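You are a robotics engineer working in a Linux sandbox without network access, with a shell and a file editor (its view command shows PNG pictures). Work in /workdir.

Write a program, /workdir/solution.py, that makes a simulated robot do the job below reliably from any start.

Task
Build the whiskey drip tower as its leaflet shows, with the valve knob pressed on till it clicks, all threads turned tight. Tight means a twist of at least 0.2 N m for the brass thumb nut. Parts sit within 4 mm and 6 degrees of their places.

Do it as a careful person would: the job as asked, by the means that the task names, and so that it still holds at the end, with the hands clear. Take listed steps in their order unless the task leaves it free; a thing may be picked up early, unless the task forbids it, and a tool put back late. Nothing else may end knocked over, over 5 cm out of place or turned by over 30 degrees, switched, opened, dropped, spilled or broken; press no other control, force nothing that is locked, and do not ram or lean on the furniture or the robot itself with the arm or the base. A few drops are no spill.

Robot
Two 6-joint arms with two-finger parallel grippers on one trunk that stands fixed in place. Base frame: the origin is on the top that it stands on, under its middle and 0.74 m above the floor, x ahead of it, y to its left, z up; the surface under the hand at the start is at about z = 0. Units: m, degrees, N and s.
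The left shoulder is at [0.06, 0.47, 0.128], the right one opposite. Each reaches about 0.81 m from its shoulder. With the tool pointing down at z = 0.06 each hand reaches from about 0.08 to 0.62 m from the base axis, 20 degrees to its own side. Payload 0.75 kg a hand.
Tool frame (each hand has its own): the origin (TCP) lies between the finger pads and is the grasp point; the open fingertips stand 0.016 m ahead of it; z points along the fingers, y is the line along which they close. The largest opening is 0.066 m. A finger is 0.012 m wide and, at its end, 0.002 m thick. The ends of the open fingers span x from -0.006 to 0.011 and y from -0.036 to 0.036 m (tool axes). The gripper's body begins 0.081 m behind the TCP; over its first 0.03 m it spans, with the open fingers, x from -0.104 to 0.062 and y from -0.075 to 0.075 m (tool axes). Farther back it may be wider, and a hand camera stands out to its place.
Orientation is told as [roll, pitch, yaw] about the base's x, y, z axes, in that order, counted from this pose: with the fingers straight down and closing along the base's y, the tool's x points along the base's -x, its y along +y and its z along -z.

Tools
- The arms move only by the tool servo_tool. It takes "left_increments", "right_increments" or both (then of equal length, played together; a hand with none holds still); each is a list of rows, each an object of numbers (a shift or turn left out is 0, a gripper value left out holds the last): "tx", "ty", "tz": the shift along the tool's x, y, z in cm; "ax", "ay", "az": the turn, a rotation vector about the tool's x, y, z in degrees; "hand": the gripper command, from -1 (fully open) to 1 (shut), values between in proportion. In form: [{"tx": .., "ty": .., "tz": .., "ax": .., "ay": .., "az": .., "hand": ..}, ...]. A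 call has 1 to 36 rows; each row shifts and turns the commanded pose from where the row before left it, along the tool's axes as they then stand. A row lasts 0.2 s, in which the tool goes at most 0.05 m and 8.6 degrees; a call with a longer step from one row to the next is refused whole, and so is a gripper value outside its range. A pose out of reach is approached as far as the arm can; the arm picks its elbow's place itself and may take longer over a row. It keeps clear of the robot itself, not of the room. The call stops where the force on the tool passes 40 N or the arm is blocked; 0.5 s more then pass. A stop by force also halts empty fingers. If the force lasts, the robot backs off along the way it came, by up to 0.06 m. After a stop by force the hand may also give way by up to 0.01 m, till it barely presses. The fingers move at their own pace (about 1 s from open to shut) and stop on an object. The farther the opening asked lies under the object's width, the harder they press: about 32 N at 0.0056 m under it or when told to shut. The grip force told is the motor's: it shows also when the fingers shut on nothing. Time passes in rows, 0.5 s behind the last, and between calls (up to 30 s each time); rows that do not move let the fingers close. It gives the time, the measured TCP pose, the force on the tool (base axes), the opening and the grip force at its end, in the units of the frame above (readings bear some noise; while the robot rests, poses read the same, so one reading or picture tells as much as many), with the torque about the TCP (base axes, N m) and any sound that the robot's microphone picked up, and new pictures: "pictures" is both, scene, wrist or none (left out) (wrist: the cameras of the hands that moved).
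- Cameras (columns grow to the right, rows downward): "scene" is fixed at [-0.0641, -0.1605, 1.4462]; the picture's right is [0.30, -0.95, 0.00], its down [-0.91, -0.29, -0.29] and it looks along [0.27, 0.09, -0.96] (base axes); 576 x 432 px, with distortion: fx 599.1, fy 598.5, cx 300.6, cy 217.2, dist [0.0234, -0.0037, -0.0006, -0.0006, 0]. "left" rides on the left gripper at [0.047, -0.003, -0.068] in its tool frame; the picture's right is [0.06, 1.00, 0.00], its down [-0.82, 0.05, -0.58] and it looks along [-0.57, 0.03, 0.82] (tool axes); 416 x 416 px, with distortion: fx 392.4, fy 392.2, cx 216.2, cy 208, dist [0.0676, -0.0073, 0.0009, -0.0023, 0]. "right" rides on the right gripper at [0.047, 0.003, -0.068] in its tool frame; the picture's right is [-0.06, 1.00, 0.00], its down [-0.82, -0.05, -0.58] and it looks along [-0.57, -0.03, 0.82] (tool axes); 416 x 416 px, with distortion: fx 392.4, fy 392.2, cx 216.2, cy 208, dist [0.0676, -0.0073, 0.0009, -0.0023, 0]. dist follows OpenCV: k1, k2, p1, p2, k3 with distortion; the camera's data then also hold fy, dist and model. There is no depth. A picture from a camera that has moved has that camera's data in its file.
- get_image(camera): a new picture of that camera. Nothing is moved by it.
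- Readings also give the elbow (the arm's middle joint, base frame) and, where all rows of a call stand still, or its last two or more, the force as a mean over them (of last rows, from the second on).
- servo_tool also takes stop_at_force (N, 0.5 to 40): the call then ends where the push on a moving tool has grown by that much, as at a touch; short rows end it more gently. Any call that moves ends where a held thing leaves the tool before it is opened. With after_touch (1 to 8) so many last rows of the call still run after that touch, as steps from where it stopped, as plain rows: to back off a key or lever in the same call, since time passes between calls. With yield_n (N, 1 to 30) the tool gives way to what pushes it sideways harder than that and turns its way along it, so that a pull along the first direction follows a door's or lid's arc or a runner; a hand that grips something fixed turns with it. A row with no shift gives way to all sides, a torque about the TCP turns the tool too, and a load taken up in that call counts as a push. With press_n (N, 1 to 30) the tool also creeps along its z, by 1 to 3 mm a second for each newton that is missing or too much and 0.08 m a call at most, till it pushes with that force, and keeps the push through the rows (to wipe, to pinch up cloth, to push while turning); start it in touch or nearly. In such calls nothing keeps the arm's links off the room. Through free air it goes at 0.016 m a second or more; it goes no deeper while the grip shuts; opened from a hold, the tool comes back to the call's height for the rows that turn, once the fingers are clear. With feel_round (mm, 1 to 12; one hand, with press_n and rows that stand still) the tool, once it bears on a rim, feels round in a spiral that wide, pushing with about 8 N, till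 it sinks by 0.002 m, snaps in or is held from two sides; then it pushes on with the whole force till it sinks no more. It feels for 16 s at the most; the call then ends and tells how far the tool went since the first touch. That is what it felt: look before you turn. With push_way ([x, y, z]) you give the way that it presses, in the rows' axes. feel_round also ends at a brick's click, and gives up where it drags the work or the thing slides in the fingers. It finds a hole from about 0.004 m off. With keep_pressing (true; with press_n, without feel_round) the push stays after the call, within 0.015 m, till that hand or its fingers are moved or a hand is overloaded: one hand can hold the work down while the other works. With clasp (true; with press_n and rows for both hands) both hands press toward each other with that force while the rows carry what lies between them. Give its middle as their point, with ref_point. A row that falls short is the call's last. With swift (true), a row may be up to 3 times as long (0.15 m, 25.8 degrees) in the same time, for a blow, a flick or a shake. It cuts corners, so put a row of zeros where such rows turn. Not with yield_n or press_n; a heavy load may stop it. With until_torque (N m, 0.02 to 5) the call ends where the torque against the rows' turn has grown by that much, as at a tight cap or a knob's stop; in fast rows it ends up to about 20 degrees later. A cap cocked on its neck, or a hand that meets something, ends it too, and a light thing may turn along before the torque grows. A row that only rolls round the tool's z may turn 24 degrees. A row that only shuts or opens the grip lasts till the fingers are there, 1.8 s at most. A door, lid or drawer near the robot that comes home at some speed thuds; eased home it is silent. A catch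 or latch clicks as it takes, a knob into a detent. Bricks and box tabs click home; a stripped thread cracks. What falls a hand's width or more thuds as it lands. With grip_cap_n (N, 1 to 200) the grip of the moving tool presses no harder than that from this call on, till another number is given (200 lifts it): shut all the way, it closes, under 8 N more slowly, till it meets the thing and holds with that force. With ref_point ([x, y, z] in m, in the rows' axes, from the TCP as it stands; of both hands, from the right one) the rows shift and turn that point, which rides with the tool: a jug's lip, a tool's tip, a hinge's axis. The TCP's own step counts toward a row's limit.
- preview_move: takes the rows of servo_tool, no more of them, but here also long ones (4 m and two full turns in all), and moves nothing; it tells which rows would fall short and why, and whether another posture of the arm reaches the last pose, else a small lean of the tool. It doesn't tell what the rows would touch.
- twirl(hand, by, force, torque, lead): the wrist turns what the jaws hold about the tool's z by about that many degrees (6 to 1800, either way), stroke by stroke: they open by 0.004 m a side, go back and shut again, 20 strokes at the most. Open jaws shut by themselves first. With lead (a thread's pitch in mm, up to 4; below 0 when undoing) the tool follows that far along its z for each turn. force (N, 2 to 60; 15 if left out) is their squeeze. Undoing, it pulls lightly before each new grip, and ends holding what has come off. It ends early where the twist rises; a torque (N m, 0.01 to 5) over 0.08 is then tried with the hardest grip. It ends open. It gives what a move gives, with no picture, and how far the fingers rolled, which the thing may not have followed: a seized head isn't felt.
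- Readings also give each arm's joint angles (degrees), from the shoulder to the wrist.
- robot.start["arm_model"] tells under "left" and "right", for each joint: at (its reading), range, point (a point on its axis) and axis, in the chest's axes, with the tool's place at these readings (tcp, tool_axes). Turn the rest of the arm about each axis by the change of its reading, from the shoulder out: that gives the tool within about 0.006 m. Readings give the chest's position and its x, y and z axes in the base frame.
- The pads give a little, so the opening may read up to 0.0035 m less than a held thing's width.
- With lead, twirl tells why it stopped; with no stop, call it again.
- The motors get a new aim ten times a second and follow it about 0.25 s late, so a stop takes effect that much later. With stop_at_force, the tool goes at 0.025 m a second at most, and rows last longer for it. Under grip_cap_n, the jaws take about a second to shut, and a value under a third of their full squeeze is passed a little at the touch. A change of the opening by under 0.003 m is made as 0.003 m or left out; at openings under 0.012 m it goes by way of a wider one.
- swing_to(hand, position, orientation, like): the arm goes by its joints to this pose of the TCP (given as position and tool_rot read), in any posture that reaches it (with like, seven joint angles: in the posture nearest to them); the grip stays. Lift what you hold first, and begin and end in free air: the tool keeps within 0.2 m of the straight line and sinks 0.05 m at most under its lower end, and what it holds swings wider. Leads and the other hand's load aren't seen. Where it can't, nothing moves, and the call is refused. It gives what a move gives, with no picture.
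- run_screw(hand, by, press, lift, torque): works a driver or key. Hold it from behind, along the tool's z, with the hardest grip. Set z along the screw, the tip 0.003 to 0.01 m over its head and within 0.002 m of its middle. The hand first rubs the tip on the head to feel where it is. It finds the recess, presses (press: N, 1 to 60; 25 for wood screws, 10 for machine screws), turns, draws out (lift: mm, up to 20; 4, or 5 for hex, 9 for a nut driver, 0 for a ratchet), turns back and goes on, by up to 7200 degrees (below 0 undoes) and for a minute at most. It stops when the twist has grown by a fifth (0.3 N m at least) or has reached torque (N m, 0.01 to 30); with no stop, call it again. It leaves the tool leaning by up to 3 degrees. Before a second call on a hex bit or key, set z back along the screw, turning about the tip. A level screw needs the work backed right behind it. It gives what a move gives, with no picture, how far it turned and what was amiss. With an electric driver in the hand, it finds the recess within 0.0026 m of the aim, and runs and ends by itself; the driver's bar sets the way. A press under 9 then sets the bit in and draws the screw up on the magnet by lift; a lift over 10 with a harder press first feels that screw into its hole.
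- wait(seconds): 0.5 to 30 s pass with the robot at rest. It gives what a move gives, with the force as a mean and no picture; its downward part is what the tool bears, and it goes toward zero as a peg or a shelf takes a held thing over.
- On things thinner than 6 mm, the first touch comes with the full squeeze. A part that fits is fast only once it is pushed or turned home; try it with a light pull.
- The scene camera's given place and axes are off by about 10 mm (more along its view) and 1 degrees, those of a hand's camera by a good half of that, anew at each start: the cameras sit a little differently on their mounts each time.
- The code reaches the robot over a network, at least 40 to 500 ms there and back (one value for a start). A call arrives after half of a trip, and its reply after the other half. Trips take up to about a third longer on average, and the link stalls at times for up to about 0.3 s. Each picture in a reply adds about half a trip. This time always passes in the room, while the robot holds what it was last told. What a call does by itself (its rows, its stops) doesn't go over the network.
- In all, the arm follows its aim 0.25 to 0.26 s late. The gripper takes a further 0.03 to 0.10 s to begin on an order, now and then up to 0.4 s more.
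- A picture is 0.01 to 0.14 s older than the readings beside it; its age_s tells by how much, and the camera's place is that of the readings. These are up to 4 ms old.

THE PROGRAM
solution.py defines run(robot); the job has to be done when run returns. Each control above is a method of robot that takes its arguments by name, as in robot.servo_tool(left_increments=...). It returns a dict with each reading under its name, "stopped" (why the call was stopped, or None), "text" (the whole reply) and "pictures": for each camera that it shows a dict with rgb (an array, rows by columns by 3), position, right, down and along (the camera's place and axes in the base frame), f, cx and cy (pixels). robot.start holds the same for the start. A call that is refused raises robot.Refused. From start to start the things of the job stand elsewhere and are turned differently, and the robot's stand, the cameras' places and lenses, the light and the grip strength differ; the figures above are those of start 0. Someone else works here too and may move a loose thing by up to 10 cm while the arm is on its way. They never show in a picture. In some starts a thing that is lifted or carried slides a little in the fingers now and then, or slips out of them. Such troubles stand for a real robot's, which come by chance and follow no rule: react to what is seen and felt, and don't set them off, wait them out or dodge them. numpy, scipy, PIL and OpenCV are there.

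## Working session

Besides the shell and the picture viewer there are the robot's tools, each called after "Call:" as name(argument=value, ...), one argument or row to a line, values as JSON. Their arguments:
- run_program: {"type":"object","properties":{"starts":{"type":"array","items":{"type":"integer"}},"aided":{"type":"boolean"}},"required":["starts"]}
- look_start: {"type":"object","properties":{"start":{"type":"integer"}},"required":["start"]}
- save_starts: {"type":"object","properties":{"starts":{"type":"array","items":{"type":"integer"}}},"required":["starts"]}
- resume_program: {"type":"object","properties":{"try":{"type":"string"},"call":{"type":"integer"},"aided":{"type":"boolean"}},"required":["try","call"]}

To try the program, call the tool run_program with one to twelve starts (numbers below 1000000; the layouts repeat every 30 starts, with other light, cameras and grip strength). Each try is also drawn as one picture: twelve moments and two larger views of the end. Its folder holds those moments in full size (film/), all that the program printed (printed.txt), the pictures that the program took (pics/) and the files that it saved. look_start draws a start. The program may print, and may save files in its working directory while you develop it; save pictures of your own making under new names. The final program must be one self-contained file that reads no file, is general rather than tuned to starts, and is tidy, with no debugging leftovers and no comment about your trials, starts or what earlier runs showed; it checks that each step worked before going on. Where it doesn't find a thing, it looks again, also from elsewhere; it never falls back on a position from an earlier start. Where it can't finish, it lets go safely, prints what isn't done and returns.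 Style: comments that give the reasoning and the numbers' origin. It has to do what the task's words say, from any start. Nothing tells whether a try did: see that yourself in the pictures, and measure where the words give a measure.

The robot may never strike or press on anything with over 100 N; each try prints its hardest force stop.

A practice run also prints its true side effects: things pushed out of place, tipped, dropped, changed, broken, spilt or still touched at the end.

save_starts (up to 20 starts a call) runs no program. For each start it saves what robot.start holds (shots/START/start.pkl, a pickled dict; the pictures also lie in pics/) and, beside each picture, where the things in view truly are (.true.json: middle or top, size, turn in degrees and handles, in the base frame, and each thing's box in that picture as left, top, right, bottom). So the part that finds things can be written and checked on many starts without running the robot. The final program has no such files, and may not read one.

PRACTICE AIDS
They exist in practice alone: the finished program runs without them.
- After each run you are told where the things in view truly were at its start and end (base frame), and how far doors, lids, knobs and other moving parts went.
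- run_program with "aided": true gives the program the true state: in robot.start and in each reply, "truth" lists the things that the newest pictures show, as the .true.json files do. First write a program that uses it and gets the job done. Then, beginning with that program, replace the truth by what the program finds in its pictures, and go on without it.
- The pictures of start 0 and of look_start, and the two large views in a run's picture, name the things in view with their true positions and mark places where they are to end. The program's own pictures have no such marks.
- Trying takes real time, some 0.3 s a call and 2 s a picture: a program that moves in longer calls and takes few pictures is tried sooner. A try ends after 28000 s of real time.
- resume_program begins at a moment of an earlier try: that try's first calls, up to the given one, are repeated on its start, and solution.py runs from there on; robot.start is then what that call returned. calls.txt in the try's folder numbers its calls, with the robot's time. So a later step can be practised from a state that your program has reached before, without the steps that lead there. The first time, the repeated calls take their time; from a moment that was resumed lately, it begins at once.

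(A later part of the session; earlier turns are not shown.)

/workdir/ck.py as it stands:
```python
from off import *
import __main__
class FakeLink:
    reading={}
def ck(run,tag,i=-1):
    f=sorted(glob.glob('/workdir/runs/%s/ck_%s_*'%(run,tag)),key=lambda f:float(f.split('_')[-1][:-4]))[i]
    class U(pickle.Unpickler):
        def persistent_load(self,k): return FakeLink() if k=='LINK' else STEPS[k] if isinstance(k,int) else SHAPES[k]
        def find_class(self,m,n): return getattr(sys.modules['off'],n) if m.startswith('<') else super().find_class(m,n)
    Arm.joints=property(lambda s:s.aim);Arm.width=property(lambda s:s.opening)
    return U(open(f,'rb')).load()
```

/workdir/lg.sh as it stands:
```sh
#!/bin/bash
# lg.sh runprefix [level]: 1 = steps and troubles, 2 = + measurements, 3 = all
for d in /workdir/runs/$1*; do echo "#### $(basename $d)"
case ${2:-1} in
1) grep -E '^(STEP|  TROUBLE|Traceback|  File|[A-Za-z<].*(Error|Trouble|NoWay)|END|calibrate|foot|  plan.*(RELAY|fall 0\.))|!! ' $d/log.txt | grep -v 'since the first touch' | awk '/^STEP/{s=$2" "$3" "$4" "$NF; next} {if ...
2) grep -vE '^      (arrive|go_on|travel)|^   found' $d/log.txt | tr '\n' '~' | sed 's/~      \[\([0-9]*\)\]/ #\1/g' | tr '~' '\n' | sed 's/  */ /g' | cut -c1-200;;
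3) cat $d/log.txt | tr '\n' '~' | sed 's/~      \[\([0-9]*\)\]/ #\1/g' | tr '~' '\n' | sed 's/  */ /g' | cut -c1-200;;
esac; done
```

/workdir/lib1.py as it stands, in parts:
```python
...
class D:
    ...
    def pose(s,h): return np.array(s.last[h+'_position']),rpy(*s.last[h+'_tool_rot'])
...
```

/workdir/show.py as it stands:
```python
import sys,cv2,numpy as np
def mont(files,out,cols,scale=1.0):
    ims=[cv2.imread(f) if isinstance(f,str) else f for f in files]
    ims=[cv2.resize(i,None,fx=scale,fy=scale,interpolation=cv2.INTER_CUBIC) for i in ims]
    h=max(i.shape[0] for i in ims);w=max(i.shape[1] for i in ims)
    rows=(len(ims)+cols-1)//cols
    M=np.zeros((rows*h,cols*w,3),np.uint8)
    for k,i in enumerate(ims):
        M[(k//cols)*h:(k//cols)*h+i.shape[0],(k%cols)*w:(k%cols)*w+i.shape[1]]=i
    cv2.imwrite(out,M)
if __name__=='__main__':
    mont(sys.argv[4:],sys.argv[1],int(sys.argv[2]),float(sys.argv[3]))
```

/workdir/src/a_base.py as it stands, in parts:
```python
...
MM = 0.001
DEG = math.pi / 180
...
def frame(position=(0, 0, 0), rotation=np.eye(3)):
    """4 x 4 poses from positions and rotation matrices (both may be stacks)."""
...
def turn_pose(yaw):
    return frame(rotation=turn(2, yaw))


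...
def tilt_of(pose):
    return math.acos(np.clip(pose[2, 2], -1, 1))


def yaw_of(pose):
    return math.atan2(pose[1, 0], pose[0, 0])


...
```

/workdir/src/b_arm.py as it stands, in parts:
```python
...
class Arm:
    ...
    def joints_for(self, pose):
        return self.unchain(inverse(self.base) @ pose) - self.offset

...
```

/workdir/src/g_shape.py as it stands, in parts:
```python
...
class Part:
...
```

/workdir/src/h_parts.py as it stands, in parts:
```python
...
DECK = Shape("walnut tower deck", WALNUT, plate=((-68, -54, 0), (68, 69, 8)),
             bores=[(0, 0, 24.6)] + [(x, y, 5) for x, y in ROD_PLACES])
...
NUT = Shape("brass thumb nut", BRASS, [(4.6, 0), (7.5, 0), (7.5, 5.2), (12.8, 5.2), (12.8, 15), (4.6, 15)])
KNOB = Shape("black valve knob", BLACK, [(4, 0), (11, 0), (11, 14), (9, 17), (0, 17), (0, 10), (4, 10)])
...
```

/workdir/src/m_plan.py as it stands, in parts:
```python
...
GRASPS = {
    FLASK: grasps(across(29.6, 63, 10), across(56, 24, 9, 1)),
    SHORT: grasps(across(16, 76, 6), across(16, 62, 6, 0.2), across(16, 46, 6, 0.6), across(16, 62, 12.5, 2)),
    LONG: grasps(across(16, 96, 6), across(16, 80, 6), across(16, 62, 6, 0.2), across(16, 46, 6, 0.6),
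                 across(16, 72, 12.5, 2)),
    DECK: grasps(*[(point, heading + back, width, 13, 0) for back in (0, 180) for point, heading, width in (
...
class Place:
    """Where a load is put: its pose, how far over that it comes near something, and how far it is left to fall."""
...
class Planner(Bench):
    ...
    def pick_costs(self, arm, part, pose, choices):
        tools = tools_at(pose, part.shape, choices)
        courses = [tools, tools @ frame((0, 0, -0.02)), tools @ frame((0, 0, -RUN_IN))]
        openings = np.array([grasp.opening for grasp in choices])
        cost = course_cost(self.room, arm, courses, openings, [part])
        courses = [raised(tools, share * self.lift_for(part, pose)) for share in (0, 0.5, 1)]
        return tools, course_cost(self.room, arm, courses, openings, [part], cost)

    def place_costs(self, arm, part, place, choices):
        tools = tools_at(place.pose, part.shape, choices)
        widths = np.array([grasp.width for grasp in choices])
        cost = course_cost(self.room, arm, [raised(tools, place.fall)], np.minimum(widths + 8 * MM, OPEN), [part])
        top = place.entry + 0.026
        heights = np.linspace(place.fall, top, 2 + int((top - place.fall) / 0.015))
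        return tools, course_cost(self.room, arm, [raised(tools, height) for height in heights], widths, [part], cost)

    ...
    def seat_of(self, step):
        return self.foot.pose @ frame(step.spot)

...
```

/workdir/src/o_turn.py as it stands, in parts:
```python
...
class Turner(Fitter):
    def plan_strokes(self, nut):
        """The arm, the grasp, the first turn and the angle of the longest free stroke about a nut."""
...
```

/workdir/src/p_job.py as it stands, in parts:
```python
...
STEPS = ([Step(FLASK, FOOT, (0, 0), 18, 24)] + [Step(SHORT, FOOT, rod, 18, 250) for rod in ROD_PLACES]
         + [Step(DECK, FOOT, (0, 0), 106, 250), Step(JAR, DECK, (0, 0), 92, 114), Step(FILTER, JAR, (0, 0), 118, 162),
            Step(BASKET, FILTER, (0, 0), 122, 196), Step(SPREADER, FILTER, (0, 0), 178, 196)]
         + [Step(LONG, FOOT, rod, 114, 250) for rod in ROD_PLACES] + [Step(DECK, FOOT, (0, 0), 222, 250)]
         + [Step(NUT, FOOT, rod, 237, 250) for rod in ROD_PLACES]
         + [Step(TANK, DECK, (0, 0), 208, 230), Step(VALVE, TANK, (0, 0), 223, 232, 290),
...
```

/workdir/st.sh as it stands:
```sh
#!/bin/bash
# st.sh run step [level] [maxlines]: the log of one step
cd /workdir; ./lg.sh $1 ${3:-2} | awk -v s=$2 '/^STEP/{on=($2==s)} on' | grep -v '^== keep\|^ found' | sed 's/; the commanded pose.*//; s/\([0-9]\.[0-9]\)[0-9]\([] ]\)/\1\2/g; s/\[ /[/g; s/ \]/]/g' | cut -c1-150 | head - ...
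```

View /workdir/v/b.png

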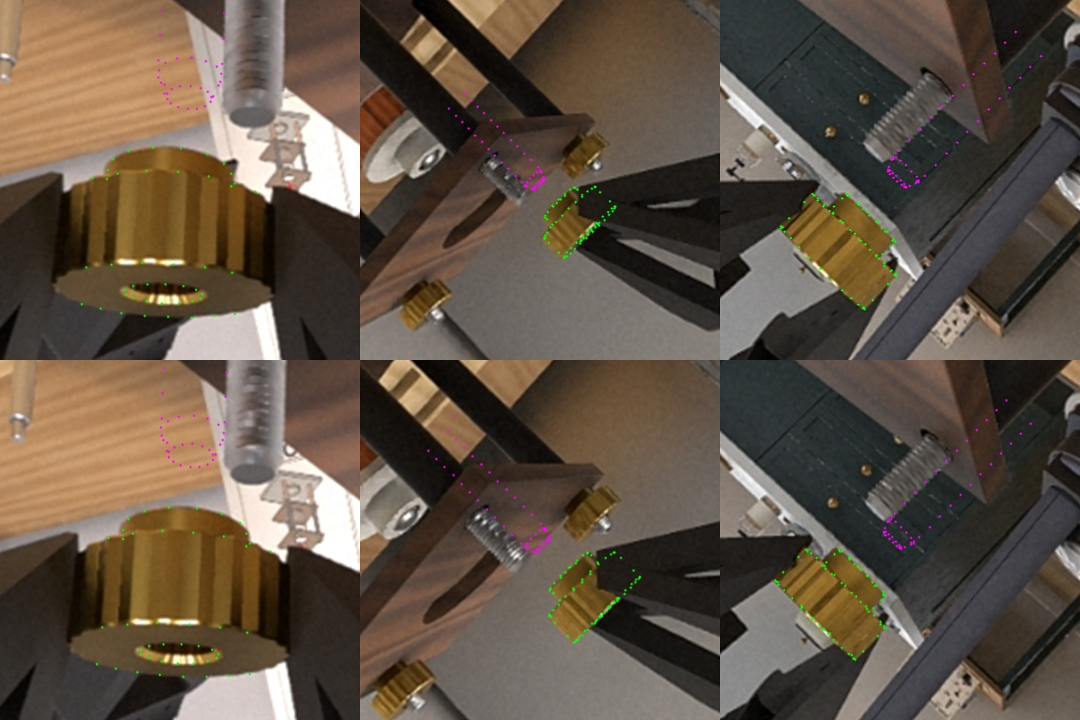

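View /workdir/v/a.png

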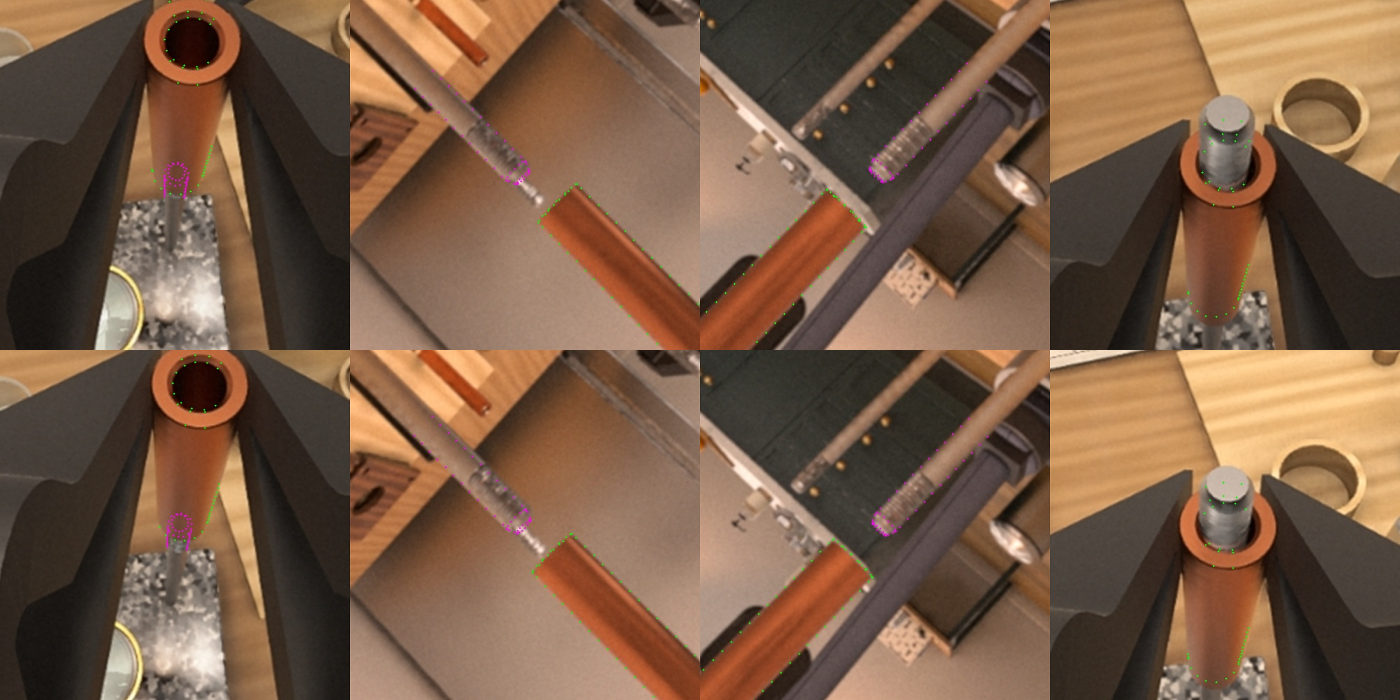

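```bash
cd /workdir; cat > t23.py <<'E'
from ck import *
b,_=ck('040_start68','trouble',-1)
k=[p for p in b.room.parts if p.shape is KNOB][0];print(k.pose[:3,3]/MM,tilt_of(k.pose)/DEG,k.astray,'foot',b.foot.pose[:3,3],yaw_of(b.foot.pose)/DEG)
for p in b.room.parts:
    if not p.fitted: print('  ',p.shape.name,p.pose[:3,3]/MM)
ch=GRASPS[KNOB];step=STEPS[19]
for arm in b.arms:
    pc=b.pick_costs(arm,k,k.pose,ch)[1].min(1);ec=b.place_costs(arm,k,Place(b.seat_of(step),step.clear,0,True),ch)[1].min(1)
    print(arm.name)
    for i in range(0,44,2): print('  ',ch[i].lean,pc[i:i+2],pc[44+i:46+i],ec[i],ec[44+i])
E
python3 t23.py; ./st.sh 040_start68 19 3 12
```

```text
[508.83   8.07   0.54] 8.537736462515939e-07 False foot [ 0.38  0.02 -0.  ] -72.3097194692814
   ring stand [ 389.61 -269.79    7.99]
   black valve knob [508.83   8.07   0.54]
   valve rod's holder [ 489.39 -269.46    6.99]
   ring stand [506.89 329.18  25.29]
   tray [ 389.24 -270.51   -0.  ]
   tray [387.72 290.58  -0.  ]
left
   8 [inf inf] [inf inf] inf inf
   -8 [inf inf] [inf inf] inf inf
   16 [inf inf] [inf inf] inf inf
   -16 [inf inf] [inf inf] inf inf
   24 [inf inf] [inf inf] inf inf
   -24 [inf inf] [inf inf] inf inf
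   31 [inf inf] [inf inf] 2.8842764948824415 4.39456568164774
   -31 [inf inf] [inf inf] 1.7834356667416684 2.771984420287595
   38 [inf inf] [inf inf] 0.2998143409880152 0.3908763656752995
   -38 [inf inf] [inf inf] 0.1074803441721657 0.1232365186102832
   44 [inf inf] [inf inf] 0.1188549405050975 0.08379263102369006
   -44 [inf inf] [inf inf] 0.10620960495439746 0.037799105096412364
   50 [inf inf] [inf inf] 0.11081736479417784 0.04041053034659363
   -50 [inf inf] [inf inf] 0.10882095227954312 0.03752969633050384
   57 [inf inf] [inf inf] 0.11687128844883543 0.038704294118667396
   -57 [inf inf] [inf inf] 0.11650510124442852 0.03817435138146365
   64 [inf inf] [inf inf] 0.21250653552318152 0.0413420239833384
   -64 [inf inf] [inf inf] 0.2123866303975218 0.04120146219479281
   72 [inf inf] [inf inf] 0.6437957010181777 0.09330056474125585
   -72 [inf inf] [inf inf] 0.6430259416595416 0.09290159322844097
   80 [inf inf] [inf inf] inf 0.30632857946909414
   -80 [inf inf] [inf inf] inf 0.3050504592862967
right
   8 [inf inf] [inf inf] inf inf
   -8 [inf inf] [inf inf] inf inf
   16 [inf inf] [inf inf] inf inf
   -16 [inf inf] [inf inf] inf inf
   24 [inf inf] [inf inf] inf inf
   -24 [inf inf] [inf inf] inf inf
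   31 [inf inf] [inf inf] inf inf
   -31 [inf inf] [inf inf] inf inf
   38 [inf inf] [inf inf] inf inf
   -38 [inf inf] [inf inf] inf inf
   44 [inf inf] [inf inf] 0.5838376095471003 0.7387938908688396
   -44 [inf inf] [inf inf] 0.2292088426682336 0.3191796450462664
   50 [inf inf] [inf inf] 0.13602713503235409 0.1289648851181072
   -50 [inf inf] [inf inf] 0.11433786529618861 0.041481305657781936
   57 [inf inf] [inf inf] 0.12231753854423445 0.042257768736202704
   -57 [inf inf] [inf inf] 0.12062437472218963 0.04039487769107196
   64 [inf inf] [inf inf] 0.21562321084284802 0.04250805744335569
   -64 [inf inf] [inf inf] 0.21539632828220884 0.042985964334588206
   72 [inf inf] [inf inf] 0.6456536544852017 0.0958738403617787
   -72 [inf inf] [inf inf] 0.6455914416533226 0.09580940201407111
   80 [inf inf] [inf inf] inf 0.3078652040651065
   -80 [inf inf] [inf inf] inf 0.3076455952067121
STEP 19 black valve knob t=4127
 TROUBLE no grasp suits the black valve knob
STEP 19 black valve knob t=4131
 TROUBLE no grasp suits the black valve knob
STEP 19 black valve knob t=4149
 TROUBLE no grasp suits the black valve knob
STEP 19 black valve knob t=4166
 TROUBLE no grasp suits the black valve knob
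STEP 19 black valve knob t=4183
 TROUBLE no grasp suits the black valve knob
STEP 19 black valve knob t=4201
 TROUBLE no grasp suits the black valve knob
```

```bash
cd /workdir; ./st.sh 040_start67 14 3 600 | awk '/strokes/{on=1} on' | grep -v arrive | sed 's/ *swing/S/; s/ *feel/f/; s/twist //' | cut -c1-100 | awk 'NR<14 || NR>62' | head -90
```

```text
 strokes left -38 span 120
 nut [0.9 2.3 -0.5] z 236.4 gap 8.2 0.7 0.2 #108
 go_on [-0.6 -1.4 -0.5] F [-0.5 -0.4 2.1]
S [0.0 0.3 0.6] w 36.5 0.0 [-4. 3.6 -1.7]
S [-0.5 0.4 -0.4] w 36.5 -0.1 [-1.6 4.5 -1.6]
S [-0.3 -0.2 0.4] w 36.5 0.0 [-4.2 3.4 -2.]
S [0.0 -1.0 0.3] w 36.5 -0.0 [-0.4 4.6 -0.9]
 nut [-0.5 1.3 0.9] z 237.4 gap 6.7 0.6 0.2 #109
S [-0.1 0.7 1.1] w 24.8 0.1 [-3. -1.5 -2.2]
S [-0.6 -1.3 0.6] w 36.8 -0.0 [-1.2 4.2 -1.6]
 nut [-0.1 -0.0 -0.4] z 236.9 gap 6.4 0.6 0.2 #110
S [-0.6 0.0 0.1] w 24.6 0.1 [-2.5 -0.8 0.1]
S [0.1 0.6 0.0] w 36.6 -0.1 [-1.8 4.7 -1.4]
f 96 -0.0 w 24.3 [-0.1 0.2 -0.2]
f 102 -0.0 w 24.3 [-0.0 0.2 -0.1]
f 108 -0.0 w 24.3 [-0.1 0.3 -0.1]
f 114 -0.0 w 24.3 [-0.1 0.3 -0.1]
f 120 0.0 w 24.3 [-0.1 0.6 -0.]
S [0.2 1.1 -0.2] w 36.3 -0.0 [-1.1 4.2 -1.3]
 nut [-0.0 0.1 -0.3] z 231.6 gap 1.0 0.6 0.2 #123
f 6 0.0 w 24.3 [0.3 0.2 -1.2]
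f 12 -0.0 w 24.3 [0.3 0.2 -1.1]
f 18 -0.0 w 24.3 [0.1 0.2 -0.9]
f 24 -0.0 w 24.3 [0.1 -0.2 -0.9]
f 30 -0.0 w 24.3 [0.4 0.0 -0.9]
f 36 0.0 w 24.3 [0.1 -0.0 -0.9]
f 42 -0.0 w 24.3 [0.1 -0.2 -0.7]
f 48 -0.0 w 24.3 [0.1 -0.2 -0.8]
f 54 -0.0 w 24.3 [-0. -0.1 -0.8]
f 60 -0.0 w 24.3 [-0.2 -0.2 -0.6]
f 66 -0.0 w 24.3 [-0.3 -0.1 -0.6]
f 72 -0.0 w 24.3 [-0.2 -0.3 -0.8]
f 78 -0.0 w 24.3 [-0.1 -0.4 -0.6]
f 84 -0.0 w 24.3 [-0.2 -0.3 -0.6]
f 90 0.0 w 24.3 [-0.2 -0.4 -0.5]
f 96 -0.0 w 24.3 [-0.2 -0.3 -0.8]
f 102 -0.0 w 24.3 [-0.4 -0.5 -0.6]
f 108 0.0 w 24.3 [-0.4 -0.5 -0.6]
f 114 0.0 w 24.3 [-0.6 -0.5 -0.7]
f 120 0.0 w 24.3 [-0.7 -0.5 -0.7]
S [0.3 -0.8 1.3] w 36.3 -0.0 [-0.9 4.7 -1.5]
 nut [-0.0 0.1 -0.1] z 231.4 gap 0.6 0.7 0.2 #124
f 6 0.0 w 24.3 [0.5 0.4 1.0]
f 12 0.0 w 24.3 [0.4 0.4 0.7]
f 18 0.0 w 24.3 [0.4 0.1 0.9]
f 24 0.0 w 24.3 [0.5 0.1 1.0]
f 30 -0.0 w 24.3 [0.2 0.1 0.8]
f 36 -0.0 w 24.3 [0.2 -0.1 1.2]
f 42 -0.0 w 24.3 [0.2 -0.2 1.0]
f 48 -0.0 w 24.3 [0.0 -0.2 1.0]
f 54 -0.0 w 24.3 [0.1 -0.2 1.0]
f 60 -0.0 w 24.3 [0.0 -0.5 1.2]
f 66 -0.0 w 24.3 [0.0 -0.4 1.2]
f 72 -0.0 w 24.3 [-0.2 -0.6 1.2]
f 78 -0.0 w 24.3 [-0.2 -0.3 1.0]
f 84 -0.0 w 24.3 [-0.2 -0.2 1.1]
f 90 -0.0 w 24.3 [-0.4 -0.5 1.3]
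f 96 0.0 w 24.3 [-0.3 -0.6 1.2]
f 102 0.0 w 24.3 [-0.6 -0.4 1.1]
f 108 0.0 w 24.3 [-0.6 -0.9 1.1]
f 114 -0.0 w 24.3 [-0.7 -0.7 1.1]
f 120 -0.0 w 24.3 [-0.8 -0.5 1.3]
S [0.1 -0.6 -0.2] w 36.3 -0.0 [-0.2 5.5 -2.3]
 nut [-0.5 -0.0 -0.5] z 230.9 gap 0.2 0.6 0.3 #125
f 6 -0.0 w 24.3 [-0.1 0.1 -0.8]
f 12 0.0 w 24.3 [-0. 0.0 -0.9]
f 18 0.0 w 24.3 [-0. 0.0 -1.0]
f 24 0.0 w 24.3 [-0.1 -0.0 -0.7]
f 30 -0.0 w 24.3 [0.0 -0.0 -0.6]
f 36 -0.0 w 24.3 [-0.2 -0.2 -0.7]
f 42 -0.0 w 24.3 [-0.3 -0.5 -0.7]
f 48 -0.0 w 24.3 [-0.2 -0.3 -0.5]
f 54 -0.0 w 24.3 [-0.5 -0.4 -0.5]
f 60 -0.0 w 24.3 [-0.5 -0.5 -0.4]
f 66 -0.0 w 24.3 [-0.5 -0.5 -0.5]
f 72 0.0 w 24.3 [-0.8 -0.5 -0.6]
f 78 -0.0 w 24.3 [-0.5 -0.5 -0.5]
f 84 -0.0 w 24.3 [-0.7 -0.7 -0.6]
f 90 0.0 w 24.3 [-1.0 -0.6 -0.6]
f 96 0.0 w 24.3 [-1.1 -0.5 -0.4]
f 102 -0.0 w 24.3 [-1.0 -0.6 -0.4]
f 108 0.0 w 24.3 [-1.1 -0.8 -0.4]
f 114 0.0 w 24.3 [-1.0 -0.6 -0.4]
f 120 0.0 w 24.3 [-1.0 -0.6 -0.4]
S [-1.3 -0.2 1.3] w 36.3 -0.0 [-0.6 4.4 -1.9]
 nut [0.2 0.2 -0.5] z 230.4 gap -0.3 0.6 0.3 #126
f 6 0.0 w 24.3 [-0.9 0.5 0.1]
f 12 0.0 w 24.3 [-0.8 0.6 0.1]
f 18 0.0 w 24.3 [-0.8 0.6 0.1]
f 24 0.0 w 24.3 [-0.8 0.5 0.1]
```

```bash
cd /workdir; for rs in "67 13" "67 14" "68 13" "68 14" "68 15" "62 13" "62 14" "62 15"; do set -- $rs; echo "== $rs: $(./st.sh 040_start$1 $2 3 900 | grep -E 'strokes' | tr '\n' ' ')"; ./lg.sh 040_start$1 3 | awk -v s=$2 '/^STEP/{on=($2==s)} on' | grep -E ' nut \[| tower' | sed 's/ *nut //; s/\[ /[/; s/ z [0-9.]*//; s/ gap//' | awk '{printf "(%s %s g%s) ", $1,$2,$4}' | tr -d '[' | cut -c1-520; echo;  ./lg.sh 040_start$1 3 | awk -v s=$2 '/^STEP/{on=($2==s)} on' | grep feel | tail -13 | sed 's/ *feel //; s/ w [0-9.]*//' | tr '\n' ';' | cut -c1-600; echo; done
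```

```text
== 67 13:  strokes left -44 span 105 
(-0.09 -0.11 g]) (-0.56 0.58 g7.9) (1.26 3.32 g6.8) (0.4 -0.07 g6.3) (0.18 0.13 g5.9) (-0.07 0.41 g5.4) (0.94 1.08 g4.6) (0.01 0.15 g4.4) (0.05 0.18 g4.0) (0.15 -0.17 g3.6) (-0.02 0.09 g3.4) (0.1 0.01 g2.8) (-0.43 0.26 g2.7) (0.6 1.22 g1.8) (0.42 0.19 g0.9) (-0.05 0.24 g]) (-0.2 -0.01 g0.3) (0.17 0.71 g0.7) (0.77 1.12 g0.7) (1.07 2.77 g]) (0.96 0.33 g-0.6) (-0.25 -0.19 g-0.8) (-0.19 0.14 g-0.8) (-0.02 0.28 g0.9) 

36 0.01 [-0.18 0.99 0.3 ];42 0.06 [-0.26 0.83 0.39];48 0.02 [-0.13 0.96 0.5 ];54 0.06 [0.17 0.52 0.4 ];60 0.02 [0.11 0.38 0.29];66 0.10 [0.12 0.73 0.51];69 0.12 [0.16 0.7 0.5 ];72 0.17 [0.18 0.84 0.28];75 0.20 [0.2 0.65 0.26];78 0.23 [0.19 0.41 0.33];81 0.22 [0.16 0.43 0.4 ];84 0.32 [0.42 0.52 0.57];87 0.40 [0.26 0.66 0.54];

== 67 14:  strokes left -38 span 120 
(0.99 2.32 g8.2) (-0.53 1.34 g6.7) (-0.14 -0.05 g6.4) (0.22 0.22 g]) (-0.01 -0.46 g5.0) (-0.43 0.26 g5.1) (0.19 0.09 g4.6) (0. -0.03 g4.4) (-0.22 -0.06 g4.0) (-0.16 0.01 g3.0) (0.25 0.14 g3.2) (0.28 -0.03 g2.2) (-0.15 0.08 g2.1) (0.02 -0.05 g1.7) (0.03 -0.04 g1.3) (-0.02 0.15 g1.0) (-0.09 0.14 g0.6) (-0.53 -0.02 g0.2) (0.25 0.23 g]) (0.18 -0.12 g-0.7) (-0.06 0.36 g-0.5) 

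72 -0.00 [-0.61 0.62 0.47];78 0.03 [-0.58 0.17 0.57];84 0.00 [-0.65 0.44 0.5 ];90 0.06 [-0.43 0.46 0.73];96 0.05 [-0.62 0.55 0.65];102 0.09 [-0.57 0.53 0.65];105 0.14 [-0.5 0.53 0.71];108 0.13 [-0.46 0.48 0.67];111 0.17 [-0.52 0.41 0.71];114 0.19 [-0.41 0.44 0.57];6 0.26 [ 0.56 0.16 -0.22];9 0.33 [ 0.54 0.14 -0.13];12 0.35 [ 0.36 0.01 -0.1 ];

== 68 13:  strokes left -44 span 112 
(0.73 0.44 g7.3) (-0.74 1.09 g7.8) (-0.2 0.15 g7.4) (0.7 1.63 g6.3) (-0.06 0.02 g]) (-0.07 -0.23 g5.6) (0.05 0.24 g]) (-0.02 0.18 g4.8) (0.09 -0.23 g4.4) (0.08 1.06 g3.7) (0.69 2.06 g3.3) (-0.02 0.12 g3.2) (0.19 0.83 g2.8) (-0.04 0.09 g2.5) (0.32 0.56 g2.0) (0.11 0.45 g1.1) (-0.02 -0.1 g0.9) (0.21 1.05 g]) (0.18 1.16 g-0.0) (0.22 -0.01 g-0.1) (0.34 0.49 g-0.9) (-0.1 -0.22 g-2.3) 

24 0.13 [-0.85 1.17 -2.11];27 0.11 [-0.72 1.21 -2.05];30 0.11 [-0.51 1.27 -2.16];33 0.16 [-0.47 1.25 -2.15];36 0.17 [-0.65 1.04 -2.15];39 0.17 [-0.69 1.14 -2.16];42 0.15 [-0.51 1.13 -1.99];45 0.02 [-0.09 0.85 -2.21];51 -0.03 [ 0.25 0.69 -1.84];57 0.06 [ 0.16 0.63 -1.89];63 0.25 [ 0.21 0.84 -2.02];66 0.33 [ 0.19 0.89 -1.97];69 0.26 [ 0.18 0.78 -1.76];

== 68 14:  strokes left -38 span 120 
(tower 3.67 g0.) (0.39 0.45 g7.9) (-1.14 0.6 g8.4) (0.04 -0.1 g7.7) (-0.27 -0.01 g7.5) (-0.15 -0.36 g7.2) (-0.05 0.29 g6.8) (0.16 -0.16 g6.5) (0.29 0.21 g5.6) (-0.27 -0.06 g5.5) (-0.28 -0.11 g5.3) (0.36 0.17 g4.5) (-0.11 0.09 g]) (0.08 -0.16 g3.7) (-0.2 0.24 g3.0) (0.08 -0.1 g2.3) (0.05 -0.02 g2.3) (0.05 0.16 g2.2) (-0.32 0.07 g1.7) (0.34 -0.08 g0.9) (-0.54 0.2 g0.9) (-0.04 0.08 g0.9) (0.33 -0.04 g0.4) 

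30 0.01 [-0.52 0.35 -0.81];36 0.02 [-0.54 0.25 -0.85];42 0.01 [-0.53 0.35 -0.8 ];48 0.03 [-0.74 0.08 -0.96];54 0.01 [ 0. -0.43 -0.8 ];60 0.01 [-0.13 -0.82 -0.7 ];66 0.05 [-0.06 -1.14 -0.79];72 0.11 [-0.17 -1.47 -0.92];75 0.19 [-0.22 -1.56 -0.87];78 0.24 [ 0.02 -1.76 -0.93];81 0.24 [-0.04 -2. -0.93];84 0.18 [-0.11 -2.56 -0.94];6 0.23 [ 0.3 0.28 -0.64];

== 68 15:  strokes right -44 span 120 
(found brass g438.93) (-1.03 0.42 g7.8) (0.18 -0.32 g7.7) (0.08 -0.03 g7.3) (0.14 -0.18 g7.0) (-0.09 0.18 g6.4) (0.29 0.15 g6.0) (-0.41 -0.05 g]) (0.06 0.11 g5.0) (0.18 -0.28 g4.7) (-0.09 0.11 g4.5) (0.02 -0.1 g3.4) (0.12 0.33 g3.1) (-0.25 0.38 g2.2) (-0.19 -0.12 g]) (0.23 -0.21 g1.4) (0.02 -0.18 g1.4) (0.04 -0.27 g1.5) (0.03 0.01 g0.8) (0.04 -0.12 g0.2) (-0.1 -0.05 g-0.1) (-0.05 -0.19 g-0.1) 

72 -0.06 [ 0.85 -0.25 -1. ];78 -0.03 [ 0.81 -0.19 -0.8 ];84 -0.01 [ 0.9 -0.08 -0.78];90 -0.01 [ 0.94 -0.38 -0.93];96 0.03 [ 0.94 -0.44 -0.95];102 0.04 [ 0.84 -0.41 -0.73];108 0.02 [ 0.84 -0.65 -0.8 ];114 0.11 [ 0.77 -0.64 -0.63];117 0.15 [ 0.82 -0.72 -0.65];6 0.20 [ 0.23 -0.64 -1.46];9 0.27 [ 0.55 -0.43 -1.41];12 0.32 [ 0.47 -0.54 -1.35];15 0.38 [ 0.48 -0.45 -1.41];

== 62 13:  strokes right -44 span 105  strokes left -50 span 75 
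(0.38 -0.29 g7.1) (-1.24 0.65 g7.7) (1.55 -0.82 g7.1) (0.21 -0.34 g6.8) (0.81 -1.67 g6.5) (1.02 -2.51 g6.6) (0.81 -1.21 g5.4) (0.35 -1.64 g5.9) (0.95 -2.38 g5.2) (1.35 -2.68 g4.3) (0.79 -2.46 g3.6) (-0.02 -0.86 g3.6) (0.41 -0.58 g4.0) (-0.22 0. g5.3) (-0.07 0.46 g4.1) (-0.09 0.32 g4.7) (-0.13 -0.25 g3.3) (0.38 0.1 g3.9) (-0.26 0.63 g2.1) (0.15 0.14 g2.2) (0.03 -0.97 g]) (-0.18 -0.09 g2.2) (0.23 0.25 g2.4) (-0.15 0.09 g1.6) (-0.05 0.33 g1.7) (0.41 -0.5 g-1.7) (0.04 0.07 g-1.0) (-0.56 0.2 g-0.7) 

6 0.20 [ 0.1 -0.14 1.86];9 0.16 [-0.09 -0.04 1.63];12 0.12 [-0.43 -0.17 1.66];15 0.09 [-0.52 0.34 1.67];18 0.11 [-0.29 -0.09 1.76];21 0.11 [-0.01 -0.25 1.71];24 0.18 [-0.1 -0.38 1.75];27 0.12 [ 0.06 -0.34 1.85];30 0.22 [-0.14 -0.16 1.79];33 0.24 [-0.01 -0.23 1.76];36 0.29 [ 0.04 -0.29 1.48];39 0.35 [ 0.07 -0.11 1.48];

== 62 14:  strokes left -44 span 120 
(tower 8.28 g0.) (-0.09 0.54 g7.7) (-0.41 -0.65 g7.9) (0.25 0.3 g7.4) (-0.09 0.04 g]) (0.13 -0.05 g6.3) (-0.06 -0.01 g6.2) (0.16 0.24 g5.5) (-0.05 -0.15 g5.1) (-0.18 -0.07 g4.9) (-0.04 0.01 g4.3) (-0.1 0.01 g3.9) (0.27 0.02 g3.3) (-0.07 0.21 g2.5) (-0.12 -0.11 g2.4) (-0.06 -0.01 g2.1) (0.13 0.09 g1.8) (-0.3 -0.18 g1.5) (0.15 0.04 g0.9) (0.18 -0.19 g0.4) (-0.2 0.01 g0.1) (0.1 0.31 g-0.1) 

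66 -0.07 [-0.36 -0.3 -0.15];72 -0.07 [-0.34 -0.3 -0.18];78 -0.06 [-0.24 -0.33 -0.13];84 -0.01 [-0.27 -0.21 -0.2 ];90 0.02 [-0.19 -0.28 -0.2 ];96 0.00 [-0.12 -0.32 -0.41];102 0.06 [-0.02 -0.34 -0.43];108 0.06 [-0.09 -0.29 -0.15];114 0.16 [-0.23 -0.18 -0.43];117 0.16 [-0.21 -0.13 -0.36];6 0.26 [-0.65 -0.27 -0.02];9 0.28 [-0.63 -0.34 -0.01];12 0.32 [-0.46 -0.25 -0.28];

== 62 15:  strokes right -31 span 120 
(-0.29 -0.14 g7.5) (0.36 -0.03 g7.7) (-0.08 0.06 g7.6) (-0.12 0.07 g]) (0.1 -0.2 g6.4) (-0.11 -0. g5.6) (0.01 -0.08 g5.8) (0.03 0.01 g4.5) (-0.02 0.24 g4.3) (-0.01 -0.11 g4.3) (-0.16 -0.07 g]) (-0.11 0.22 g3.0) (0.01 0.15 g2.5) (-0.16 -0.02 g2.4) (0.21 0.29 g1.8) (-0.03 -0.14 g1.6) (0.16 -0.28 g]) (0.04 -0. g0.9) (-0.19 0. g0.5) (0.4 0.01 g0.2) (-0.37 0.22 g-0.1) 

84 0.01 [ 0.21 0.02 -0.13];90 -0.00 [ 0.23 -0.04 -0.12];96 0.03 [ 0.24 0.01 -0.12];102 0.01 [ 0.31 -0.06 -0.05];108 0.11 [ 0.16 -0.14 0.12];111 0.09 [ 0.16 -0.13 0.12];114 0.08 [ 0.17 -0.13 0.11];117 0.04 [ 0.11 -0.14 -0.02];6 0.15 [0.32 0.08 0.47];9 0.11 [0.42 0.11 0.5 ];12 0.30 [ 0.59 -0.03 0.49];15 0.32 [ 0.56 -0.06 0.49];18 0.37 [0.54 0.01 0.5 ];
```

```bash
cd /workdir; cat > t23.py <<'E'
from ck import *
for run in ('040_start67','040_start68','040_start62'):
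  for k in (13,14,15):
    try: b,_=ck(run,'done%d'%(k-1))
    except Exception: continue
    nut=Part(NUT,frame(b.seat_of(STEPS[k])[:3,3]))
    arm,grasp,first,span=b.plan_strokes(nut)
    q=arm.joints_for(nut.pose@first@turn_pose(-np.linspace(0,span,5))@grasp.tool)
    print(run[-2:],k,arm.name,grasp.lean,round(span/DEG),nut.pose[:2,3]);print(np.round(q.T/DEG).astype(int).tolist())
E
python3 t23.py; ./st.sh 040_start62 13 3 600 | awk '/strokes/{on=1} on' | sed 's/ *swing/S/; s/ *feel/f/; s/twist //' | cut -c1-100 | head -40
```

```text
67 13 left -44 105 [0.42 0.01]
[[65, 60, 52, 44, 39], [32, 19, 15, 19, 32], [50, 70, 76, 69, 48], [-40, -28, 1, 29, 40], [79, 55, 45, 56, 80], [71, 47, 4, -38, -61]]
67 14 left -38 120 [0.32 0.06]
[[72, 67, 57, 47, 42], [13, 3, -1, 4, 16], [75, 89, 94, 88, 72], [-36, -25, 3, 28, 37], [79, 58, 48, 61, 83], [80, 50, 1, -45, -73]]
67 15 right -50 105 [ 0.32 -0.05]
[[40, 41, 48, 59, 70], [27, 12, 1, -3, 2], [60, 83, 97, 102, 96], [49, 48, 38, -5, -42], [95, 69, 44, 30, 47], [-90, -78, -53, 6, 60]]
68 13 left -44 112 [0.43 0.03]
[[64, 59, 51, 42, 37], [33, 19, 13, 18, 31], [46, 70, 77, 71, 49], [-41, -30, -2, 29, 41], [84, 57, 43, 55, 81], [70, 48, 4, -43, -67]]
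68 14 left -38 120 [0.32 0.06]
[[72, 68, 59, 49, 43], [17, 5, 0, 3, 13], [69, 86, 93, 89, 76], [-37, -29, -5, 24, 36], [85, 62, 48, 56, 77], [81, 54, 10, -40, -72]]
68 15 right -50 105 [ 0.36 -0.04]
[[37, 39, 46, 57, 67], [30, 14, 4, 2, 8], [56, 80, 93, 96, 88], [51, 49, 34, -12, -42], [94, 67, 42, 34, 53], [-89, -77, -48, 14, 60]]
62 13 left -44 90 [ 0.42 -0.02]
[[65, 60, 54, 47, 42], [36, 25, 21, 24, 35], [42, 61, 66, 62, 44], [-40, -28, -4, 20, 33], [81, 60, 51, 59, 79], [56, 36, 1, -35, -57]]
62 14 left -44 120 [0.33 0.05]
[[74, 68, 57, 46, 41], [17, 5, 0, 6, 20], [73, 90, 95, 88, 69], [-46, -35, 1, 32, 40], [81, 55, 44, 60, 86], [77, 49, -6, -57, -81]]
62 15 right -44 105 [ 0.32 -0.07]
[[40, 42, 48, 58, 68], [24, 10, 0, -4, 0], [62, 83, 95, 99, 95], [44, 42, 32, -1, -32], [96, 72, 50, 39, 51], [-91, -76, -48, 1, 50]]
 strokes right -44 span 105
 nut [0.3 -0.2 0.4] z 237.4 gap 7.1 0.6 0.5 #92
 arrive [-4.5 -1.8 9.9]
 arrive [-0.0 -0.7 3.9]
 arrive [0.0 1.1 -2.5]
 arrive [-0.7 -0.7 -0.8]
 go_on [-0.3 -0.9 -0.0] F [-1. -0.6 0.9]
S [2.5 -1.2 0.6] w 36.8 0.1 [-3.6 -6.9 -3.2]
S [-0.5 0.8 -0.6] w 36.8 -0.1 [-6.7 -5.8 -3.5]
S [0.4 -0.0 0.0] w 36.8 0.1 [-3.4 -7. -3.4]
S [-0.0 0.1 0.5] w 36.8 -0.1 [-6.6 -3.7 -2.4]
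 nut [-1.2 0.6 0.6] z 238.1 gap 7.7 0.5 0.5 #93
S [-1.1 1.5 1.1] w 24.6 0.1 [-2.6 -7.1 0.5]
S [0.1 0.6 0.5] w 36.8 -0.1 [-5.8 -5.1 -3.4]
 nut [1.5 -0.8 -0.9] z 237.2 gap 7.1 0.5 0.6 #94
S [-1.1 0.8 -0.5] w 24.6 0.1 [-3.2 -8.8 -0.1]
S [-0.8 0.3 0.3] w 36.8 -0.1 [-6.6 -4.9 -3.2]
 nut [0.2 -0.3 -0.2] z 236.9 gap 6.8 0.5 0.5 #95
S [-2.6 2.0 0.8] w 24.4 0.1 [-2.7 -6.7 0.4]
S [-0.3 -0.0 -0.6] w 36.2 -0.1 [-6.6 -5. -3.4]
 nut [0.8 -1.6 -0.2] z 236.6 gap 6.5 0.5 0.5 #96
S [-3.6 3.1 0.1] w 24.8 0.1 [-2. -9.1 0.1]
S [0.9 0.0 0.8] w 36.8 -0.1 [-6.1 -5. -2.8]
 nut [1.0 -2.5 -0.3] z 236.3 gap 6.6 0.5 0.4 #97
 arrive [-1.0 0.1 -3.0]
 arrive [0.0 -0.1 0.9]
S [-0.9 0.8 2.0] w 24.4 0.1 [-4.1 -11. -6.2]
S [-0.6 0.2 0.8] w 36.2 -0.1 [-6.7 -5.4 -1.7]
 nut [0.8 -1.2 -0.1] z 236.1 gap 5.4 0.5 0.3 #98
S [-1.5 1.6 0.3] w 24.8 0.1 [-4.1 -10.7 -4.6]
S [-0.5 -0.4 0.0] w 36.8 -0.1 [-6.3 -4.6 -3.5]
 nut [0.3 -1.6 -0.6] z 235.5 gap 5.9 0.5 0.2 #99
S [-3.6 2.7 -0.7] w 24.4 0.1 [-3.1 -11.6 -4.9]
S [-0.4 0.3 -0.1] w 36.4 -0.1 [-7.4 -4.9 -3.3]
 nut [0.9 -2.3 -0.2] z 235.2 gap 5.2 0.5 0.2 #100
S [-4.2 3.4 -0.5] w 24.4 0.1 [-3.2 -11.8 -3.6]
S [0.5 0.5 0.2] w 36.4 -0.0 [-6.4 -5.2 -2.5]
 nut [1.3 -2.6 -0.7] z 234.5 gap 4.3 0.5 0.1 #101
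S [-3.6 3.2 -0.4] w 24.6 0.1 [-1.3 -9.2 -3.6]
S [0.6 -0.2 -0.0] w 36.8 -0.1 [-6.5 -3.8 -2.7]
```

```bash
cd /workdir; ./st.sh 040_start77 4 2 30; cat > t23.py <<'E'
from ck import *
b,_=ck('040_start77','done3')
print('foot',b.foot.pose[:3,3],yaw_of(b.foot.pose)/DEG)
ch=GRASPS[DECK];step=STEPS[4]
decks=[p for p in b.room.parts if p.shape is DECK]
for arm in b.arms:
    ec=b.place_costs(arm,decks[0],Place(b.seat_of(step),step.clear,0,True),ch)[1].min(1).reshape(8,-1)
    pcs=[b.pick_costs(arm,k,k.pose,ch)[1].min(1).reshape(8,-1) for k in decks]
    print(arm.name,[g.lean for g in ch[:14]])
    f=lambda r:' '.join('  - ' if not np.isfinite(x) else '%4.1f'%x for x in r)
    for i in range(8):
        if np.isfinite(ec[i]).any(): print(i,'end ',f(ec[i]));print('  pick',f(np.minimum(*pcs)[i]))
print([(yaw_of(d.pose)/DEG,d.pose[:3,3]) for d in decks])
E
python3 t23.py; python3 show.py v/a.png 1 1.6 runs/040_start77/film/$(ls runs/040_start77/film | tail -1)
```

```text
STEP 4 walnut tower deck t=646
 plan left lean -24 w 43.4 cost 4.6 fall 0.0 from [439.6 299.8 19.3] ('RELAY', array([120., -130., 0.]))
 refit [0.3 0.1 0.1] z 19.5 tilt 0.4 score 0.8 0.8 #21
 refit [-0.0 0.1 0.3] z 19.9 tilt 0.3 score 0.8 0.8 #22
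 gripped 42.5 33.0 [0.1 -0.1 -0.8]
 in hand [0.0 -0.1 -0.1] [0.2 -0.2 0.1] score 0.6 0.6 0 #23
 press [0.2 -1.1 -1.3] F [-0.7 0.1 5.4]
 refit [0.0 -0.5 -0.9] z -0.1 tilt 0.3 score 0.8 0.8 #24
 plan right lean 44 w 44.4 cost 3.1 fall 0 from [120.1 -131.8 -0.1] 
 refit [-0.3 0.9 -1.1] z -1.2 tilt 0.5 score 0.8 0.8 #25
 TROUBLE the grasp chosen does not suit the walnut tower deck as it lies
STEP 4 walnut tower deck t=718
 plan left lean -16 w 43.4 cost 4.7 fall 0.0 from [442.6 147.7 19.3] ('RELAY', array([120., -130., 0.]))
 refit [-0.0 -0.3 -0.4] z 18.9 tilt 0.2 score 0.8 0.8 #26
 refit [-0.0 0.5 1.1] z 20.1 tilt 0.5 score 0.8 0.8 #27
 gripped 42.5 32.7 [0.8 1.1 -2.1]
 TROUBLE the walnut tower deck cannot be put there as it is held
STEP 4 walnut tower deck t=749
 TROUBLE the walnut tower deck cannot be put there as it is held
STEP 4 walnut tower deck t=751
 TROUBLE the walnut tower deck cannot be put there as it is held
STEP 4 walnut tower deck t=753
 TROUBLE the walnut tower deck cannot be put there as it is held
STEP 4 walnut tower deck t=755
 TROUBLE the walnut tower deck cannot be put there as it is held
GIVE UP the walnut tower deck cannot be put there as it is held
LEFT [4, 5, 6, 7, 8, 9, 10, 11, 12, 13, 14, 15, 16, 17, 18, 19]
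END t=749 real 871
foot [ 0.44 -0.05 -0.  ] -92.3100695941108
left [8, -8, 16, -16, 24, -24, 31, -31, 38, -38, 44, -44, 50, -50]
right [8, -8, 16, -16, 24, -24, 31, -31, 38, -38, 44, -44, 50, -50]
1 end    -    -    -    -    -    -    -    -    -    -    -   7.0   -   0.6
  pick   -    -    -    -    -    -    -    -    -    -    -    -    -    - 
5 end    -    -    -    -    -    -    -    -    -    -   0.6   -   0.3   - 
  pick   -    -    -    -    -    -    -    -    -    -    -    -    -    - 
[(-88.85321454582028, array([0.44, 0.3 , 0.02])), (-88.93846205110857, array([0.44, 0.15, 0.02]))]
```

View /workdir/v/a.png

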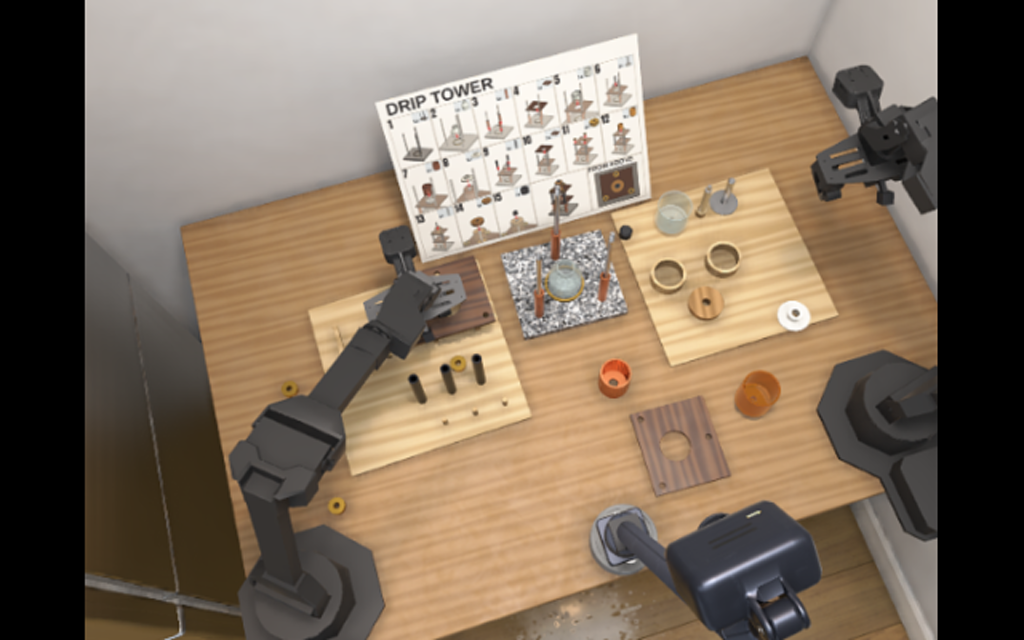

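```bash
cd /workdir; ./st.sh 040_start60 5 3 32 | cut -c1-140; ./st.sh 040_start64 5 3 34 | cut -c1-140; awk '$0~/ 80[0-9]\.[0-9] s /' runs/040_start60/calls.txt | cut -c1-200
```

```text
STEP 5 clear spice jar t=755
 plan right lean -72 w 58.0 cost 2.1 fall 0 from [165.4 -242.8 -0.4] 
 refit [0.3 0.0 -0.0] z -0.5 tilt 0.0 score 0.5 0.5 #27
 refit [-0.5 0.3 0.6] z 0.2 tilt 0.1 score 0.4 0.4 #28
 arrive [0.7 1.3 1.5]
 arrive [1.0 0.0 0.8]
 arrive [0.1 -0.6 0.0]
 go_on [0.2 -0.5 -0.2] F [-1.3 2.4 -2.]
 gripped 57.0 32.5 [0.2 -0.1 0.5]
 TROUBLE no free way for the right arm
STEP 5 clear spice jar t=788
 in hand [-0.2 0.1 0.5] [0.0 -0.1 -0.2] score 0.3 0.3 0 #29
 !! t=807 stopped in row 19 (right hand): the force on the tool passed its limit at 49 N (the readings are from after the stop)
 TROUBLE the right arm was stopped: stopped in row 19 (right hand): the force on the tool passed its limit at 49 N (the readings are from af
STEP 5 clear spice jar t=807
 in hand [-1.1 1.1 -1.2] [0.2 0.1 -0.5] score 0.3 0.3 0 #30
 arrive [-0.0 -2.5 1.2]
 arrive [-0.1 0.5 0.6]
 go_on [1.1 -3.0 -6.2] F [-4.1 -0.4 11.]
 press [-0.2 0.4 -0.2] F [1.1 2.7 4.]
 refit [-0.8 0.5 -1.2] z 14.9 tilt 1.3 score 0.2 0.2 #31
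 plan right lean -72 w 58.0 cost 2.0 fall 0 from [389.8 -268.1 14.9] 
 refit [0.1 -3.8 1.3] z 16.2 tilt 3.8 score 0.2 0.2 #32
 refit [0.0 -2.4 0.7] z 17.0 tilt 7.3 score 0.2 0.1 #33
 TROUBLE the clear spice jar is not where it was
STEP 5 clear spice jar t=854
 TROUBLE the clear spice jar is nowhere to be seen
STEP 5 clear spice jar t=1144
 TROUBLE the clear spice jar is nowhere to be seen
STEP 5 clear spice jar t=1438
 TROUBLE no grasp suits the clear spice jar
GIVE UP no grasp suits the clear spice jar
STEP 5 clear spice jar t=706
 plan right lean -72 w 58.0 cost 2.0 fall 0 from [384.8 -168.2 9.4] 
 refit [-0.0 -0.1 0.3] z 9.9 tilt 0.0 score 0.5 0.5 #26
 refit [-0.2 0.1 0.3] z 10.2 tilt 0.1 score 0.5 0.5 #27
 arrive [-0.9 2.7 4.0]
 arrive [0.3 0.6 1.3]
 arrive [1.1 0.2 0.3]
 go_on [0.4 0.2 -0.2] F [-2.2 -3.4 1.1]
 gripped 57.3 28.2 [0.4 0.2 -0.2]
 TROUBLE no free way for the right arm
STEP 5 clear spice jar t=734
 !! t=748 stopped in row 7 (right hand): the held thing left the tool
 TROUBLE the right arm was stopped: stopped in row 7 (right hand): the held thing left the tool
STEP 5 clear spice jar t=748
 TROUBLE no grasp suits the clear spice jar
STEP 5 clear spice jar t=772
 TROUBLE no grasp suits the clear spice jar
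STEP 5 clear spice jar t=779
 TROUBLE no grasp suits the clear spice jar
STEP 5 clear spice jar t=784
 TROUBLE no grasp suits the clear spice jar
GIVE UP no grasp suits the clear spice jar
LEFT [5, 6, 7, 8, 9, 10, 11, 12, 13, 14, 15, 16, 17, 18, 19]
END t=772 real 1041
364 800.2 s servo_tool
365 802.0 s servo_tool
366 802.4 s get_image
367 807.2 s servo_tool
368 809.1 s wait
```

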